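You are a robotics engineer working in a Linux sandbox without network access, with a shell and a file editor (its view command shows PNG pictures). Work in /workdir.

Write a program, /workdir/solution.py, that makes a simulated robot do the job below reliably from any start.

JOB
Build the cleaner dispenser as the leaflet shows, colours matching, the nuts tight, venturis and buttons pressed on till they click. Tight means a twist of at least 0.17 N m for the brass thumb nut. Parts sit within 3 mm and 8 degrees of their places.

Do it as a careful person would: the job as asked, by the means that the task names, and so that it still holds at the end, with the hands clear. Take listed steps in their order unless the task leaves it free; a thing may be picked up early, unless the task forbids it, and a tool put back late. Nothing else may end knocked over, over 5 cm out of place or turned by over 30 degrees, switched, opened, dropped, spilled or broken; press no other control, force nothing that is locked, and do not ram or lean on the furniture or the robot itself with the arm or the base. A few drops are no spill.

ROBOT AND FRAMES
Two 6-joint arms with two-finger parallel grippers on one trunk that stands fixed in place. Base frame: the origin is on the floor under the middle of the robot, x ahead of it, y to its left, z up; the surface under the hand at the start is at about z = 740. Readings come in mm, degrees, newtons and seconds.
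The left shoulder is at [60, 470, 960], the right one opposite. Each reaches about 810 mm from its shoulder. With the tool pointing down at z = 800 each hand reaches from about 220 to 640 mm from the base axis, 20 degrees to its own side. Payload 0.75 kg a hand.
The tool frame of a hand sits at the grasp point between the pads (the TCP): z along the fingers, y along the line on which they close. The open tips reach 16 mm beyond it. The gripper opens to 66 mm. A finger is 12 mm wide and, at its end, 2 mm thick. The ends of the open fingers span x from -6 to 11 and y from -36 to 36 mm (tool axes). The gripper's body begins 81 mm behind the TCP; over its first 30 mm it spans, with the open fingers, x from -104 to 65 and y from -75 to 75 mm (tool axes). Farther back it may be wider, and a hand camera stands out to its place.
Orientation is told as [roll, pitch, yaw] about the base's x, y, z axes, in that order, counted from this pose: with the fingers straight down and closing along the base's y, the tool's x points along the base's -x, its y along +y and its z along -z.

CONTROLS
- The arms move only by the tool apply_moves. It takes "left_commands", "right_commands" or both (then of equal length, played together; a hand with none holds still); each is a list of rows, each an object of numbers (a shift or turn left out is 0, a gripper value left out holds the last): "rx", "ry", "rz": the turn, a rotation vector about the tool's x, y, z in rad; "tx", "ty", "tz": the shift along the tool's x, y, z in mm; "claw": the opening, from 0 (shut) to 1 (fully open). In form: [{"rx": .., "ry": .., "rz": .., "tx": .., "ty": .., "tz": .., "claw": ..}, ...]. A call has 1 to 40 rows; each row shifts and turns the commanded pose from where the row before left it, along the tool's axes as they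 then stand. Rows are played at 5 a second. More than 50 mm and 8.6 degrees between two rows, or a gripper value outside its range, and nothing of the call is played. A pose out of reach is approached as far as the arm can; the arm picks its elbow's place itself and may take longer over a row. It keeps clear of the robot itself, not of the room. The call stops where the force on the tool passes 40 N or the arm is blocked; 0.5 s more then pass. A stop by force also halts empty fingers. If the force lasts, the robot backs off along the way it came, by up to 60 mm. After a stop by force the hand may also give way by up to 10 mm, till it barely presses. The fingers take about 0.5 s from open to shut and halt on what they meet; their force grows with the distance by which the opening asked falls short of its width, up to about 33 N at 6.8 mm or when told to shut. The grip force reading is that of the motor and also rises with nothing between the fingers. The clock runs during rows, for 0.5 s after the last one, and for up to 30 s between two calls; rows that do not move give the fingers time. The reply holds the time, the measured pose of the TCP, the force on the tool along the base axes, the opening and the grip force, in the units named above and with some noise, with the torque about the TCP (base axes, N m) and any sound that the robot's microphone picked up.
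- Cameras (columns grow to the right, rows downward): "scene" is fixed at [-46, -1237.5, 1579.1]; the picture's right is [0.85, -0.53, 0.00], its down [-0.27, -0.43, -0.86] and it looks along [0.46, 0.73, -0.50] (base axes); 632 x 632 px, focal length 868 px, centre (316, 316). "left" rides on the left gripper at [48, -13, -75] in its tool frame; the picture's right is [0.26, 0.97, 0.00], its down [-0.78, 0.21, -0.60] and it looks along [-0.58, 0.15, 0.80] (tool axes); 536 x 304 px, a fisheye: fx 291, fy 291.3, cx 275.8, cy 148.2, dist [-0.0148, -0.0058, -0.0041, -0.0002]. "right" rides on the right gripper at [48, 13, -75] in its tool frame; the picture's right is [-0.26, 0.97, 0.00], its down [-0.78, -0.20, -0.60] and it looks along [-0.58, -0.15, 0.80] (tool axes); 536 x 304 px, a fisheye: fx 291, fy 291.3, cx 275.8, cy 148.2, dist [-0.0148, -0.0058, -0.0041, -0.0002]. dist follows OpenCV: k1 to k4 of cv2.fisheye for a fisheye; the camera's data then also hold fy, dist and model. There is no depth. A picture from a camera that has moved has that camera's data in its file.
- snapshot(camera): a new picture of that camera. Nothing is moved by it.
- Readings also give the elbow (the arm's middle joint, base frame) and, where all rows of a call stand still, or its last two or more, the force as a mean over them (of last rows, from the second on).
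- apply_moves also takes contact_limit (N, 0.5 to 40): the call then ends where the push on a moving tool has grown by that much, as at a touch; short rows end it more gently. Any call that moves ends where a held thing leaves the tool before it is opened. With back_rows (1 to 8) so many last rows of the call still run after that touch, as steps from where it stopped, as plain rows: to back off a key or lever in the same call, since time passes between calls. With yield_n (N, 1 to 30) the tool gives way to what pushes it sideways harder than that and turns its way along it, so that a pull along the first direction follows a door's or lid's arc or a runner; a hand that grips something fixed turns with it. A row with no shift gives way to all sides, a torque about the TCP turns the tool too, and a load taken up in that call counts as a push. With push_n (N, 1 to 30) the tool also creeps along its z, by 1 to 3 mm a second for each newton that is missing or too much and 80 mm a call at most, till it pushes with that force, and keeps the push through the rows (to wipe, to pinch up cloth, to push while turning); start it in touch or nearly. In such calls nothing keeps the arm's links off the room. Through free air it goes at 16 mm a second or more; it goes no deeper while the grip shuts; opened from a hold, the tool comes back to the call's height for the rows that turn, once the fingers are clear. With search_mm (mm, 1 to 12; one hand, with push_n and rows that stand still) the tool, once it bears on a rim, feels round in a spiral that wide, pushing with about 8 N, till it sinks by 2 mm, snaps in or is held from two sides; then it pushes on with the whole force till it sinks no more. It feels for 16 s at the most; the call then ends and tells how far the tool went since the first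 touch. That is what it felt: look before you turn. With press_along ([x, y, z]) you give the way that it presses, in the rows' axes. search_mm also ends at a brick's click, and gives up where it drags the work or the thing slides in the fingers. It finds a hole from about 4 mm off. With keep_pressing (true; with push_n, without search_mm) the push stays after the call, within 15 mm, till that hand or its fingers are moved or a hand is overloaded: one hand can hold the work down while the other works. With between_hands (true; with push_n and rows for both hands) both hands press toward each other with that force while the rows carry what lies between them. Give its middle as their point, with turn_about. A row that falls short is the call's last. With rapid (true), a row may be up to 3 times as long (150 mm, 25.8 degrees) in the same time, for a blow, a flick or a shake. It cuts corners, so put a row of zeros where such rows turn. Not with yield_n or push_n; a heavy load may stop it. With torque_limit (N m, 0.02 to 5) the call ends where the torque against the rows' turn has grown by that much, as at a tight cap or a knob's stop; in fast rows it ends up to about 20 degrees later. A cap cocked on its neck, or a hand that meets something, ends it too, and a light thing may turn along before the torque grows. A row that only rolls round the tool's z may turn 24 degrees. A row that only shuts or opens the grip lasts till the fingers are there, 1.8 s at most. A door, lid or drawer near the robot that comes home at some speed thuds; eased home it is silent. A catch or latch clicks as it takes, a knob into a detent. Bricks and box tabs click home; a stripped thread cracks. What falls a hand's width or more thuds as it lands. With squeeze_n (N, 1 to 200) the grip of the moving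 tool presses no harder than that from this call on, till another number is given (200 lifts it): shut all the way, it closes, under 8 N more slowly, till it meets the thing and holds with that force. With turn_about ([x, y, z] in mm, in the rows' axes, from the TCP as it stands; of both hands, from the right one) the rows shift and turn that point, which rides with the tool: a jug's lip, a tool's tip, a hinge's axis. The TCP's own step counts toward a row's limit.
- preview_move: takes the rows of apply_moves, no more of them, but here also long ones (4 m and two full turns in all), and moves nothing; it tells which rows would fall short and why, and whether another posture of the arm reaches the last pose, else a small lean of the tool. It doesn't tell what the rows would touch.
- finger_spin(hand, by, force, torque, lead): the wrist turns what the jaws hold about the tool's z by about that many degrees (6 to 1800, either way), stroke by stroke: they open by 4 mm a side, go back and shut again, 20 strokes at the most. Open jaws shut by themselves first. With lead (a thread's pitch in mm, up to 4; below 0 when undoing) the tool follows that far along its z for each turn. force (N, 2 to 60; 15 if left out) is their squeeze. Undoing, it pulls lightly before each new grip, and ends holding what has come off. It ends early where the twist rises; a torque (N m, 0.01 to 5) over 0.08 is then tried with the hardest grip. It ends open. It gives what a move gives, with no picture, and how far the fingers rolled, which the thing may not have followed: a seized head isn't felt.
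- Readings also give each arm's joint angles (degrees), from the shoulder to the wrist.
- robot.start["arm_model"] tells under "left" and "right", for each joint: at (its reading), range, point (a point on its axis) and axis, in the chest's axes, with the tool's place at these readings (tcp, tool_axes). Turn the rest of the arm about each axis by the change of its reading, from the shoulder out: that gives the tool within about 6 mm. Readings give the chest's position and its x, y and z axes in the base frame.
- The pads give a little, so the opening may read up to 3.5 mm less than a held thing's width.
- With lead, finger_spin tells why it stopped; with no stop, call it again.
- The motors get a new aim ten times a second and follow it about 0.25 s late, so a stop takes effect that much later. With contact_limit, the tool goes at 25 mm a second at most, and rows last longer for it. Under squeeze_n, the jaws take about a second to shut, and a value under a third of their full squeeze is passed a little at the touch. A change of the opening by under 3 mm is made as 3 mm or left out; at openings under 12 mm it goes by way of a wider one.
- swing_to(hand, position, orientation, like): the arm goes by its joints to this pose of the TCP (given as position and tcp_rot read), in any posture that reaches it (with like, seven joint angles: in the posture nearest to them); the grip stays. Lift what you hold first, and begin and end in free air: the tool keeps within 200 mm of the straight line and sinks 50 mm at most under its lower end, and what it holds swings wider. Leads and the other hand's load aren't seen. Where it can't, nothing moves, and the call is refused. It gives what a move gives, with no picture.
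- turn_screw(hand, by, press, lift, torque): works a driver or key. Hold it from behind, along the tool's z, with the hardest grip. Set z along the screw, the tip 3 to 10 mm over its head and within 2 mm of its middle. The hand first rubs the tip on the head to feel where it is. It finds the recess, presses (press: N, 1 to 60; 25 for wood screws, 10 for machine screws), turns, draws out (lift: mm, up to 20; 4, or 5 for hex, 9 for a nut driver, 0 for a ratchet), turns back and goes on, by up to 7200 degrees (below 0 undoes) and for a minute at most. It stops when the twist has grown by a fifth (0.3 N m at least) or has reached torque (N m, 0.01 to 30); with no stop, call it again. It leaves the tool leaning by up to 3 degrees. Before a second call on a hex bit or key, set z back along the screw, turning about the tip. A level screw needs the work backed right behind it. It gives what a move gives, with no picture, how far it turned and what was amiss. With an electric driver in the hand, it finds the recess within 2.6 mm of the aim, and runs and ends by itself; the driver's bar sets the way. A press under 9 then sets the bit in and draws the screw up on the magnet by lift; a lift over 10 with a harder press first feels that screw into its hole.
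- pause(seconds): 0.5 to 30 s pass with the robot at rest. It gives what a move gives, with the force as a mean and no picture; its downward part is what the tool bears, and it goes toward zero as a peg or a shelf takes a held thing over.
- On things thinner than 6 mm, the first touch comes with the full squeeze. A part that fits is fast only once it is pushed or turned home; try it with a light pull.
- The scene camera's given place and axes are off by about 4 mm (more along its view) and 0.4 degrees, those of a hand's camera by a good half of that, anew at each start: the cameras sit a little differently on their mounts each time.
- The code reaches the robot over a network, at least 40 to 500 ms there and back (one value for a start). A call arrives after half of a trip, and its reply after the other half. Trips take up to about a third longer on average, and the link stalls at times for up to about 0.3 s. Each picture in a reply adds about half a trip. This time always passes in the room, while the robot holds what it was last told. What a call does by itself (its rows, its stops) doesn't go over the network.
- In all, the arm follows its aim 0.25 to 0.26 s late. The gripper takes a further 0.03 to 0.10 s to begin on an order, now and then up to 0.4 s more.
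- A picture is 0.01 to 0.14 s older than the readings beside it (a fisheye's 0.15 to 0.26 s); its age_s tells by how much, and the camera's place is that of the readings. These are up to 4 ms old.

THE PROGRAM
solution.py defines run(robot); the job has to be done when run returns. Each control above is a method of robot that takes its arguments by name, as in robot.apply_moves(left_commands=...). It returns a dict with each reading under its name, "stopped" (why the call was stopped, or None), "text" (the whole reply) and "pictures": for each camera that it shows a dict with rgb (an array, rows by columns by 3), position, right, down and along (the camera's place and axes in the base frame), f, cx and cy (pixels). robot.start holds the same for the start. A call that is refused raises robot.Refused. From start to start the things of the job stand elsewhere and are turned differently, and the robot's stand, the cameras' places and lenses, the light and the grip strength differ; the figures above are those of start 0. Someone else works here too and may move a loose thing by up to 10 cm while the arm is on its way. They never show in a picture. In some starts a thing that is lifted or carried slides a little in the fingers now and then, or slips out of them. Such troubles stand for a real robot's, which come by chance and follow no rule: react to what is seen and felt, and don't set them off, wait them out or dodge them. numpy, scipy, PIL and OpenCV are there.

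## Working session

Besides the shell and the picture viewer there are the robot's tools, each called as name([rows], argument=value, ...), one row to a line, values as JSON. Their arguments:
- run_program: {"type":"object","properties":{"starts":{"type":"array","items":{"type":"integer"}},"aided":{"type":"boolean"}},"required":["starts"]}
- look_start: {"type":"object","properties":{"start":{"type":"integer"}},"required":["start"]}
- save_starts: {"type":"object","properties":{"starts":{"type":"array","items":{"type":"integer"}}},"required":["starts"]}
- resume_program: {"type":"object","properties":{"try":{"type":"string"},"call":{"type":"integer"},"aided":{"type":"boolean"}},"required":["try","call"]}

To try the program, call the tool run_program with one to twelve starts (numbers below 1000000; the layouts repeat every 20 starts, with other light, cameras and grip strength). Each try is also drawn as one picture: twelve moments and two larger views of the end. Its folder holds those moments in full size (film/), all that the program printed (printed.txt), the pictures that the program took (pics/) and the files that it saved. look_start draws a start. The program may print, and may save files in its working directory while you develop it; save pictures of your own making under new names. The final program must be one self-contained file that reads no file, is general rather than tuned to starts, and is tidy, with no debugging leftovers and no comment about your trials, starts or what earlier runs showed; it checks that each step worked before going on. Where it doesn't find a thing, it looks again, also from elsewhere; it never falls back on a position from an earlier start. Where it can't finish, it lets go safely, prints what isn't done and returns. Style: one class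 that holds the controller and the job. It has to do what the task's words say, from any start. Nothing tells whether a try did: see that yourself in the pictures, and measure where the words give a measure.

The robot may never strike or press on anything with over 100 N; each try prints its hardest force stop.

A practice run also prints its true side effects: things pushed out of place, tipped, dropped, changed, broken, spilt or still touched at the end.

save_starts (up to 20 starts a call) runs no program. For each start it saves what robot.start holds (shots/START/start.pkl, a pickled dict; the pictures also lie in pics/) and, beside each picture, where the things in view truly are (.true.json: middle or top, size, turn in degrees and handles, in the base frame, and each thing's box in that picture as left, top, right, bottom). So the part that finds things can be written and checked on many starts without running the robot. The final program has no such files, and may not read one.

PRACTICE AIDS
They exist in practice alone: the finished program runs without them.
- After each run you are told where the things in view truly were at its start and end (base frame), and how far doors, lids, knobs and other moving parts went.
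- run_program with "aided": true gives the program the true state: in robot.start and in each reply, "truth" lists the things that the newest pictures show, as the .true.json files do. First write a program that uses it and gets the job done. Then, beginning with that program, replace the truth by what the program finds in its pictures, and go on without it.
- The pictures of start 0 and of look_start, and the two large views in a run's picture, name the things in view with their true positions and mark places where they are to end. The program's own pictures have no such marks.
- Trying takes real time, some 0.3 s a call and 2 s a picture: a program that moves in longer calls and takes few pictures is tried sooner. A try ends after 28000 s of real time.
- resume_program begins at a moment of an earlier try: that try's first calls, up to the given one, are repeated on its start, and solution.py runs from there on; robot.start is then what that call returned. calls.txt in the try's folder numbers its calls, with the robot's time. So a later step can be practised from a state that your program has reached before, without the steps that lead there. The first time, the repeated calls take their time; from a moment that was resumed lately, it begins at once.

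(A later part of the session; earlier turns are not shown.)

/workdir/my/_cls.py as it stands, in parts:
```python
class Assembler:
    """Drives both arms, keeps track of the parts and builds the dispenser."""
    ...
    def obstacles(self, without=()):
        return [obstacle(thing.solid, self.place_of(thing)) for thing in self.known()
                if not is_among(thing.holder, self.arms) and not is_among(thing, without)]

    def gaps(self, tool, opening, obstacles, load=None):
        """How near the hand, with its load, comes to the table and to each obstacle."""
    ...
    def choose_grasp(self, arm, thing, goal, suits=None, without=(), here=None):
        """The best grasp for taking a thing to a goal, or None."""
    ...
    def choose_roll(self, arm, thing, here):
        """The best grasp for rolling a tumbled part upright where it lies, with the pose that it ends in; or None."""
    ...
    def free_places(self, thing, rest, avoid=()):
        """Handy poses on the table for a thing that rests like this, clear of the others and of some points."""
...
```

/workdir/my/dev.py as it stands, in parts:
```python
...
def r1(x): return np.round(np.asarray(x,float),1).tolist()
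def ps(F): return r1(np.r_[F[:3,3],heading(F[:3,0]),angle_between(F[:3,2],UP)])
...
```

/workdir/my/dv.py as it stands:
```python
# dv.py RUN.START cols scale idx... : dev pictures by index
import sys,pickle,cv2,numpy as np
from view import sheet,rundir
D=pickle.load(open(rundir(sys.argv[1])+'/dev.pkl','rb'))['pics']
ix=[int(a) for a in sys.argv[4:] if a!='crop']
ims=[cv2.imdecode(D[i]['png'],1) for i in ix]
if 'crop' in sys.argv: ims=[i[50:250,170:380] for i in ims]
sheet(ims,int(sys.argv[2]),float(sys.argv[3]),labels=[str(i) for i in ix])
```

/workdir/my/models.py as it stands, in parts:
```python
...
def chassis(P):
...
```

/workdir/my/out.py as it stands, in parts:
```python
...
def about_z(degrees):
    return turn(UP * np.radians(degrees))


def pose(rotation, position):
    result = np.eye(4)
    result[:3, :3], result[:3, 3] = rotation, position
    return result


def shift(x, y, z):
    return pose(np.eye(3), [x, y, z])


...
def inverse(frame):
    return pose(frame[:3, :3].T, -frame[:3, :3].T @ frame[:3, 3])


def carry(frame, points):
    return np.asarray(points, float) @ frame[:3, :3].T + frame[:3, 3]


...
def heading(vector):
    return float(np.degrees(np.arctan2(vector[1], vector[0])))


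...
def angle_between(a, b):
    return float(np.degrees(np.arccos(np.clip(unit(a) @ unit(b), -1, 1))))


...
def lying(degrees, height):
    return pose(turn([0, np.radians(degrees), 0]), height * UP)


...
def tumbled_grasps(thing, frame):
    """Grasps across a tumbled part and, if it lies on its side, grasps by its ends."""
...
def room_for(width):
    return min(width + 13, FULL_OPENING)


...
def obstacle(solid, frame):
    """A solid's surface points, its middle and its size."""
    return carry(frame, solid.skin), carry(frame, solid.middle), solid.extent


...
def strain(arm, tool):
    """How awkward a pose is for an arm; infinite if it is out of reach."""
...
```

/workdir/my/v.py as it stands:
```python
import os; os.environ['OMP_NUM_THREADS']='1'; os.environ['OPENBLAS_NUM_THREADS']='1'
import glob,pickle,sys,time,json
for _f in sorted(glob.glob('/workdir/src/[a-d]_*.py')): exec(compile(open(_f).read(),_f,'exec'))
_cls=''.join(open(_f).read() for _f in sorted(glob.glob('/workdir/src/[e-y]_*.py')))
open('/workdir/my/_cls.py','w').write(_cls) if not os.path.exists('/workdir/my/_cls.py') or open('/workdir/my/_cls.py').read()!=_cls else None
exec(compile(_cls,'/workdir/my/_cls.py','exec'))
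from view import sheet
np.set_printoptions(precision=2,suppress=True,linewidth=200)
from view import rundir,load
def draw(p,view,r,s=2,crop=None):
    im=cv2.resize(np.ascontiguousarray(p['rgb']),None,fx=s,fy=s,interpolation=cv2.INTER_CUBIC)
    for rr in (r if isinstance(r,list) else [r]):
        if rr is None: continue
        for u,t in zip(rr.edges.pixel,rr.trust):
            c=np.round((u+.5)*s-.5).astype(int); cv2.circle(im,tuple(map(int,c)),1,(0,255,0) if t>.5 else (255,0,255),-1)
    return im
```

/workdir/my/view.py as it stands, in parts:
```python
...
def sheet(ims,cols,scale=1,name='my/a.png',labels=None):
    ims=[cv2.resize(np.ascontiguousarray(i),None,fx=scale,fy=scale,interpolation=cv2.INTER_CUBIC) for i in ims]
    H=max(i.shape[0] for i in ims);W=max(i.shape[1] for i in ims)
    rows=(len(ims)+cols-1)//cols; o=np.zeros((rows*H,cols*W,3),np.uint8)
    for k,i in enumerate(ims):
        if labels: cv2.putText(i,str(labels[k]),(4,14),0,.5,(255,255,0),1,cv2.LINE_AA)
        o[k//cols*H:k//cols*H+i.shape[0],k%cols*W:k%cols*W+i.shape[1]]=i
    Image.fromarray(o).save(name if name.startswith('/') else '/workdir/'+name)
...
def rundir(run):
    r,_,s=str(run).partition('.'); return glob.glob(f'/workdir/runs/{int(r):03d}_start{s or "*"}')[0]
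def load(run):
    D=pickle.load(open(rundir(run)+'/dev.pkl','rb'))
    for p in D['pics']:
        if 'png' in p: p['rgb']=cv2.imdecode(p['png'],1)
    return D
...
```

resume_program(try="066_start408", call=525, aided=true)

```text
start 408: the program ran to its end; ended at 815 s after 2 calls; force stops 0; side effects: none; picture: runs/070_start408/film.png
truly, at the start (base frame, mm): dispenser chassis middle [563.0, -21.0, 771.0], turned -105.0 degrees; red piston middle [495.0, 185.0, 770.0], turned 128.0 degrees; yellow metering tip middle [682.0, 243.0, 758.0], turned 55.0 degrees; return spring middle [403.0, -150.0, 751.0], turned 104.0 degrees; blue piston middle [456.0, 311.0, 770.0], turned 75.0 degrees; purple metering tip middle [728.0, 308.0, 758.0], turned 55.0 degrees; return spring middle [472.0, -247.0, 751.0], turned 65.0 degrees; green piston middle [592.0, 191.0, 770.0], turned 125.0 degrees; orange metering tip middle [705.0, 275.0, 758.0], turned 55.0 degrees; return spring middle [386.0, -346.0, 751.0], turned 121.0 degrees; valve cover middle [659.0, -361.0, 747.0], turned -92.0 degrees; venturi middle [378.0, 159.0, 756.0], turned -92.0 degrees; red push button middle [513.0, -401.0, 749.0], turned 115.0 degrees; venturi middle [500.0, 233.0, 756.0], turned -90.0 degrees; blue push button middle [537.0, -219.0, 749.0], turned 61.0 degrees; venturi middle [554.0, 369.0, 756.0], turned -76.0 degrees
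truly, at the end (base frame, mm): dispenser chassis middle [296.0, -1.0, 771.0], turned -92.0 degrees; red piston middle [344.0, 56.0, 790.0], turned 96.0 degrees; yellow metering tip middle [288.0, 59.0, 785.0], turned 23.0 degrees; return spring middle [398.0, -211.0, 751.0], turned 103.0 degrees; blue piston middle [341.0, -11.0, 790.0], turned 28.0 degrees; purple metering tip middle [285.0, -9.0, 785.0], turned -5.0 degrees; return spring middle [472.0, -247.0, 751.0], turned 65.0 degrees; green piston middle [338.0, -80.0, 790.0], turned 92.0 degrees; orange metering tip middle [282.0, -77.0, 785.0], turned -7.0 degrees; return spring middle [386.0, -346.0, 751.0], turned 121.0 degrees; valve cover middle [342.0, -12.0, 778.0], turned -92.0 degrees; venturi middle [279.0, -9.0, 764.0], turned -92.0 degrees; red push button middle [513.0, -401.0, 749.0], turned 115.0 degrees; venturi middle [276.0, -77.0, 764.0], turned -92.0 degrees; blue push button middle [537.0, -219.0, 749.0], turned 61.0 degrees; venturi middle [281.0, 59.0, 764.0], turned -92.0 degrees
{'right_position': [336.3, -4.9, 842.1], 'right_tcp_rot': [0.9, -1.8, 84.0], 'right_contact_force': [0.0, 0.3, -4.9], 'right_mean force': [0.05, 0.22, -3.84], 'right_torque': [0.03, -0.09, 0.07], 'right_gripper_width': 65.5, 'right_gripper_force': 0.1, 'right_joint angles': [58.7, 44.0, 0.0, 63.9, 1.7, 70.8, -25.8], 'right_elbow': [191.2, -254.8, 1133.9], "right joints allow a turn about the tool's z of": [200.0, -150.0]}
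time: 814.2
left_position: [320.0, 428.7, 949.8]
left_tcp_rot: [-1.9, -0.9, -20.1]
left_contact_force: [-0.6, 0.5, 0.4]
left_mean force: [0.14, -0.24, -0.17]
left_torque: [0.0, -0.02, 0.02]
left_gripper_width: 66.1
left_gripper_force: 0.0
left_joint angles: [7.4, -14.1, 0.0, 126.8, 2.3, 66.8, -13.6]
left_elbow: [44.9, 472.2, 1264.9]
right_position: [336.3, -4.9, 842.1]
right_tcp_rot: [0.9, -1.8, 84.0]
right_contact_force: [0.0, 0.3, -4.9]
right_mean force: [0.05, 0.22, -3.84]
right_torque: [0.03, -0.09, 0.07]
right_gripper_width: 65.5
right_gripper_force: 0.1
right_joint angles: [58.7, 44.0, 0
dispenser chassis [296.0, -1.0, 771.0] -92.0 0
red piston [344.0, 56.0, 790.0] 96.0 0
blue piston [341.0, -11.0, 790.0] 28.0 0
green piston [338.0, -80.0, 790.0] 92.0 0
valve cover [342.0, -12.0, 778.0] -92.0 0
```

```bash
cd /workdir/my; ls ../runs/070_start408/pics; cat ../runs/070_start408/pics/*right.json | head -c 600; echo; python3 - <<'EOF'
from dev import *
D=pickle.load(open(rundir('66.408')+'/dev.pkl','rb'))['pics']
for i in (74,75): print(i,D[i]['position'],np.degrees(D[i]['angles']).round(1),D[i]['opening'],D[i].get('age_s'))
ims=[cv2.imdecode(D[75]['png'],1)]
for r in (68,69,70):
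    f=sorted(glob.glob(rundir(r)+'/pics/*right.png'))[-1]; ims.append(cv2.imread(f)[...,::-1])
sheet(ims,2,1.4,labels=['orig 526','replay 523','replay 524','replay 525'])
EOF
```

```text
580_right.json
580_right.png
581_scene.json
581_scene.png
{"position": [319.8, -53.5, 915.6], "right": [-0.9337, 0.3573, 0.0243], "down": [0.295, 0.7286, 0.6182], "along": [0.2031, 0.5843, -0.7856], "f": 291.0, "cx": 275.8, "cy": 148.2, "fy": 291.3, "dist": [-0.0148, -0.0058, -0.0041, -0.0002], "model": "fisheye", "age_s": 0.217}
74 [320.5 -54.9 910.6] [ 58.7  43.7  65.4   1.2  68.5 -26.1] 51.3 0.229
75 [317.9 -52.6 914.9] [ 58.9  44.4  63.5   1.9  71.4 -26. ] 65.2 0.227
```

View /workdir/my/a.png

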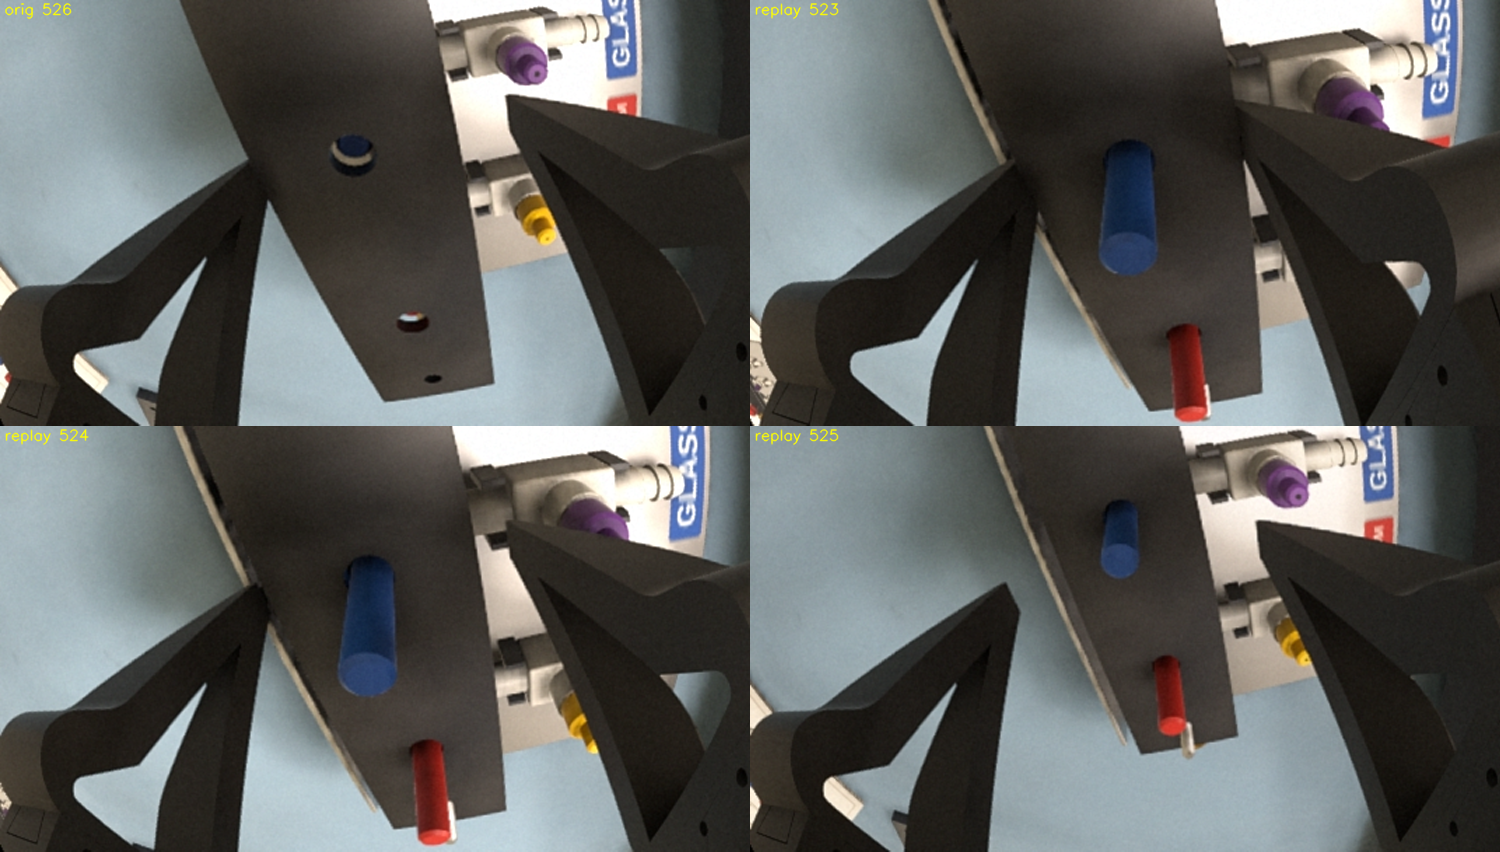

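```bash
cd /workdir/my; python3 - <<'EOF'
from dev import *
D=pickle.load(open(rundir('66.408')+'/dev.pkl','rb'))['pics']
ims=[cv2.imdecode(D[i]['png'],1) for i in (74,75)]
for r in (68,69,70):
    f=sorted(glob.glob(rundir(r)+'/pics/*right.png'))[-1]; ims.append(cv2.imread(f)[...,::-1])
ims=[np.clip((i[40:170,150:400]/255.)**.6*300,0,255).astype(np.uint8) for i in ims]
f=sorted(glob.glob(rundir(68)+'/pics/*scene.png'))[-1]; sc=cv2.imread(f)[...,::-1]; j=json.load(open(f.replace('.png','.json')))
d=np.array([341,-11,790.])-j['position']; u=(np.array([d@j['right'],d@j['down']])/(d@j['along'])*j['f']+[j['cx'],j['cy']]).astype(int)
ims.append(cv2.resize(sc[u[1]-32:u[1]+33,u[0]-62:u[0]+63],None,fx=2,fy=2,interpolation=cv2.INTER_CUBIC))
sheet(ims,2,3,labels=['orig 508','orig 526','replay 523','replay 524','replay 525','scene 523'])
EOF
```

```text
(no output)
```

View /workdir/my/a.png

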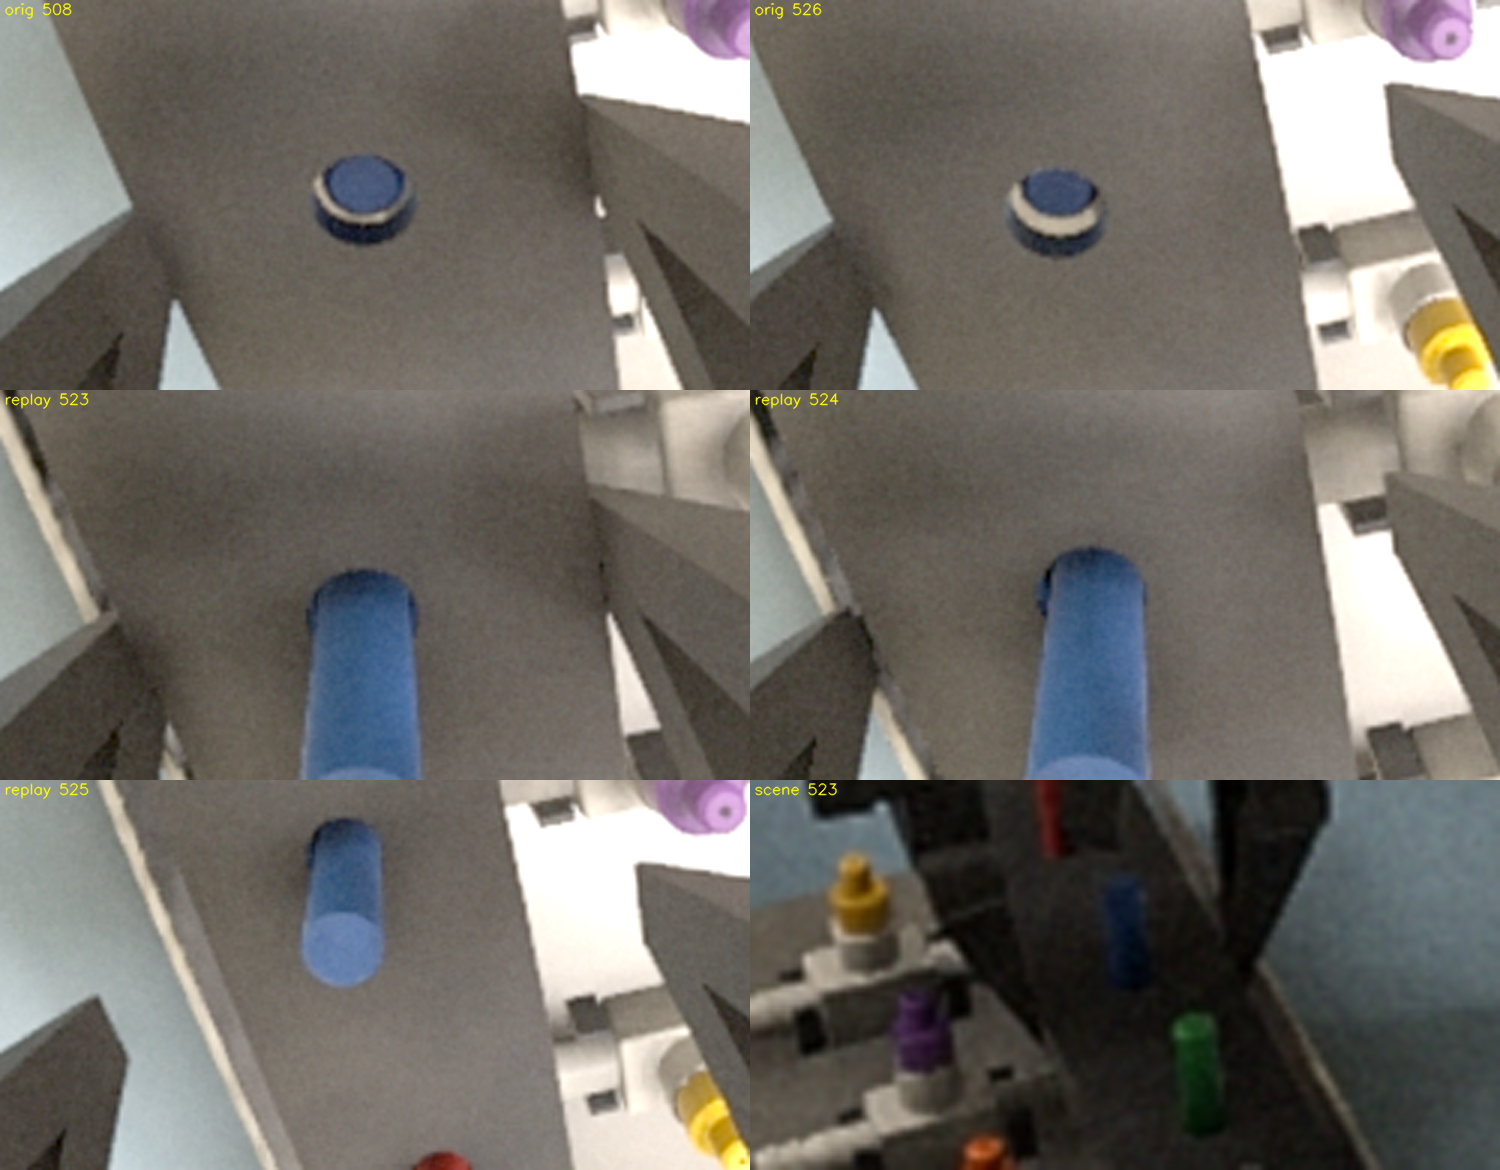

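```bash
cd /workdir/my; cat > t83.py <<'EOF'
from dev import *
n,st=pickle.load(open(rundir('66.409')+'/ck_install_tip_yellow_-68.0.pkl','rb')); J=Assembler.__new__(Assembler); J.__dict__.update(st)
D=pickle.load(open(rundir('66.409')+'/dev.pkl','rb'))['pics']
for k,c,F in D[86]['things']+D[87]['things']:
    if k=='chassis': J.chassis.frame=F
t=[t for t in J.things if t.colour=='purple'][0]
t.frame=V=pose(about_z(-99.5),[391.9,-44.4,740])@lying(90,7.5); print(ps(V),r1(carry(inverse(J.chassis.frame)@V,t.solid.middle)))
for arm in J.arms:
  now=J.obstacles([t])+[obstacle(t.solid,V)]; R=[]
  for g in tumbled_grasps(t,V):
    T=V@g.frame
    if strain(arm,T)<np.inf: R.append((round(J.gaps(T,room_for(g.width),now).min(),1),g.flat,g.tilt,round(strain(arm,T),1),round(angle_between(T[:3,2],-UP)),round(heading(T[:3,2]))))
  print(arm.hand,sorted(R)[::-1][:6])
  places=list(islice(J.free_places(t,t.frame),24)); print([J.choose_grasp(arm,t,p) is not None for p in places])
nudges=[shift(x,y,0) for x,y in product((-10,10),repeat=2)]
H=list(islice(filter(lambda p:all(J.choose_roll(J.left,t,n@p) for n in nudges),J.free_places(t,t.frame)),15)); print([ps(p)[:4] for p in H])
EOF
python3 t83.py; python3 dv.py 66.402 3 1 $(grep -B3 "CONFIRM \[281" ../runs/066_start402/log.txt | grep -o "see [0-9]*" | cut -c5- | sort -u) $(grep "PERCHED" ../runs/066_start402/log.txt | awk '{print $NF}')
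```

```text
[391.9, -44.4, 747.5, -99.5, 90.0] [44.4, 100.9, 7.5]
left [(np.float64(-4.0), False, 110, 2.6, 20, -100), (np.float64(-4.0), False, 106, 2.1, 16, -100), (np.float64(-4.6), False, 118, 4.4, 28, -100), (np.float64(-4.6), False, 114, 3.4, 24, -100), (np.float64(-5.2), False, 122, 5.5, 32, -100), (np.float64(-5.5), False, 126, 6.8, 36, -100)]
[False, False, False, False, False, False, False, False, False, False, False, False, False, False, False, False, False, False, False, False, False, False, False, False]
right [(np.float64(2.0), True, 90, 11.7, 32, 170), (np.float64(2.0), True, 90, 10.0, 28, 170), (np.float64(2.0), True, 90, 9.0, 24, 170), (np.float64(2.0), True, 90, 8.1, 20, 170), (np.float64(2.0), True, 90, 4.6, 28, 170), (np.float64(2.0), True, 90, 3.7, 24, 170)]
[False, True, True, True, False, False, False, False, False, False, True, False, False, False, True, True, False, False, False, False, False, False, False, False]
[[442.6, 165.3, 747.5, -99.5], [437.4, 134.7, 747.5, 80.5], [442.6, 210.3, 747.5, -99.5], [425.5, 189.6, 747.5, 20.5], [430.1, 183.0, 747.5, 50.5], [437.4, 179.7, 747.5, 80.5], [335.5, 189.6, 747.5, 20.5], [340.1, 183.0, 747.5, 50.5], [380.5, 219.6, 747.5, 20.5], [385.1, 213.0, 747.5, 50.5], [409.5, 230.4, 747.5, -159.5], [472.6, 240.3, 747.5, -99.5], [460.1, 213.0, 747.5, 50.5], [467.4, 209.7, 747.5, 80.5], [479.9, 237.0, 747.5, -129.5]]
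```

View /workdir/my/a.png

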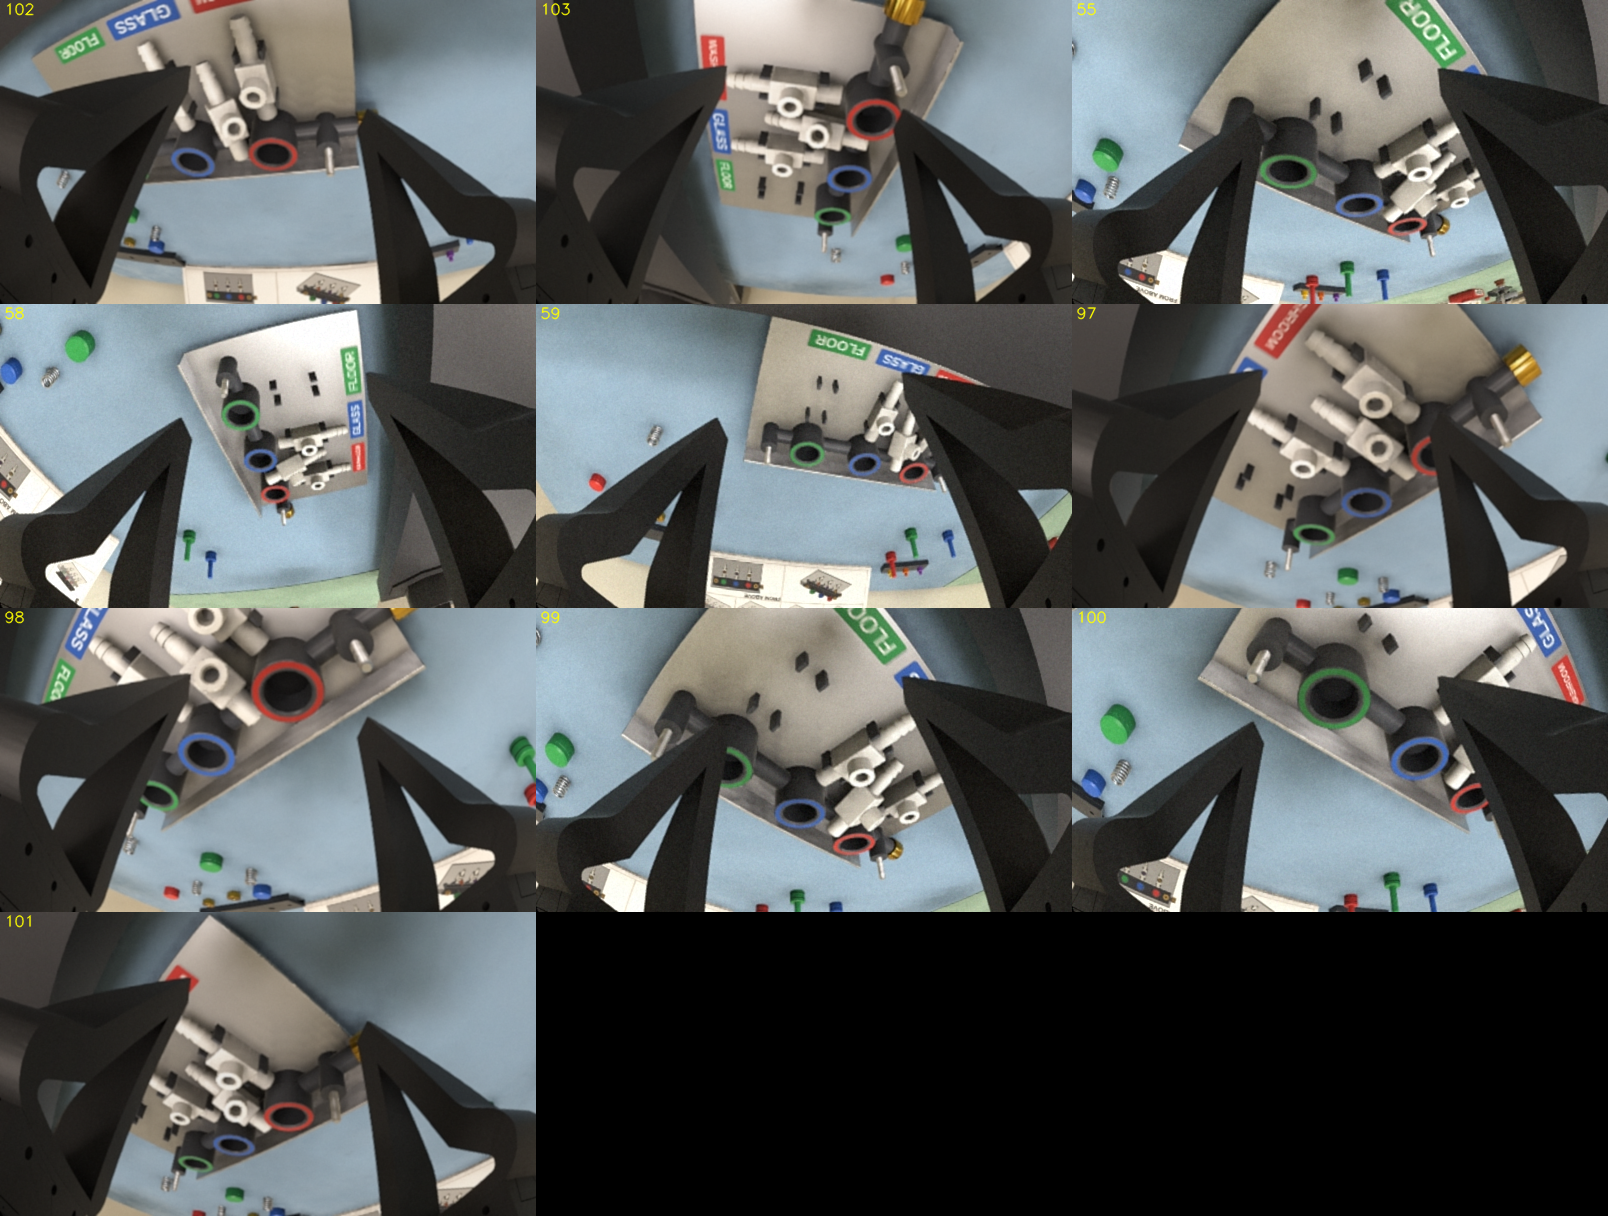

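```bash
cd /workdir; ls; ls src my | head -150; wc -l src/*; head -c 600 solution.py
```

```text
my
pics
runs
shots
solution.py
src
start0
my:
__pycache__
_cls.py
a.png
b.png
ba.py
bench.py
build.py
c.png
cam.py
cases.pkl
ch.pkl
ch1.0.pkl
ch1.6.pkl
ch2.2.pkl
clumsy.py
clumsy2.py
d.png
dev.py
dl.sh
drops.py
dv.py
e.py
ed.py
ed1.py
hyp_53.102.pkl
hyp_53.105.pkl
i_job_rake.bak
lg.sh
lib.py
lift.py
lint.py
masks.pkl
mock.py
models.py
o1.txt
o2.txt
out.py
perch_data.py
perched.pkl
pv.py
qual.py
rep.py
scene_0.png
scene_12.png
scene_18.png
scene_6.png
sheet.py
slides.py
solution_054.py
solution_058.py
solution_062.py
src_062
src_c11_before_tidy
st.py
stage.txt
t1.py
t10.py
t11.py
t12.py
t13.py
t14.py
t15.py
t16.py
t17.py
t18.py
t19.py
t2.py
t20.py
t21.py
t22.py
t23.py
t3.py
t30.py
t31.py
t32.py
t33.py
t4.py
t40.py
t41.py
t42.py
t4b.py
t5.py
t50.py
t51.py
t52.py
t53.py
t54.py
t55.py
t56.py
t57.py
t58.py
t59.py
t6.py
t60.py
t61.py
t62.py
t63.py
t7.py
t70.py
t71.py
t72.py
t73.py
t74.py
t75.py
t76.py
t77.py
t78.py
t8.py
t80.py
t81.py
t82.py
t83.py
t9.py
tmp.py
truth.py
v.py
view.py
whole.py

src:
a_geom.py
b_parts.py
c_vision.py
d_arm.py
d_grasp.py
e_core.py
f_sense.py
g_plan.py
h_handle.py
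i_job.py
j_fit.py
k_nut.py
l_build.py
   123 src/a_geom.py
   186 src/b_parts.py
   375 src/c_vision.py
   178 src/d_arm.py
   142 src/d_grasp.py
   142 src/e_core.py
   360 src/f_sense.py
    87 src/g_plan.py
   209 src/h_handle.py
   143 src/i_job.py
   178 src/j_fit.py
    48 src/k_nut.py
    25 src/l_build.py
  2196 total
def run(robot):
    s=robot.start
    print({k:v for k,v in s.items() if k.startswith('right') }); print(s.get('text','')[:600])
    for cam in ('right','scene'):
        r=robot.snapshot(camera=cam)
    for t in r.get('truth') or []:
        if any(k in t['name'] for k in ('cover','chassis','piston')): print(t['name'],t['centre'],t.get('yaw'),t.get('tilt'))
```

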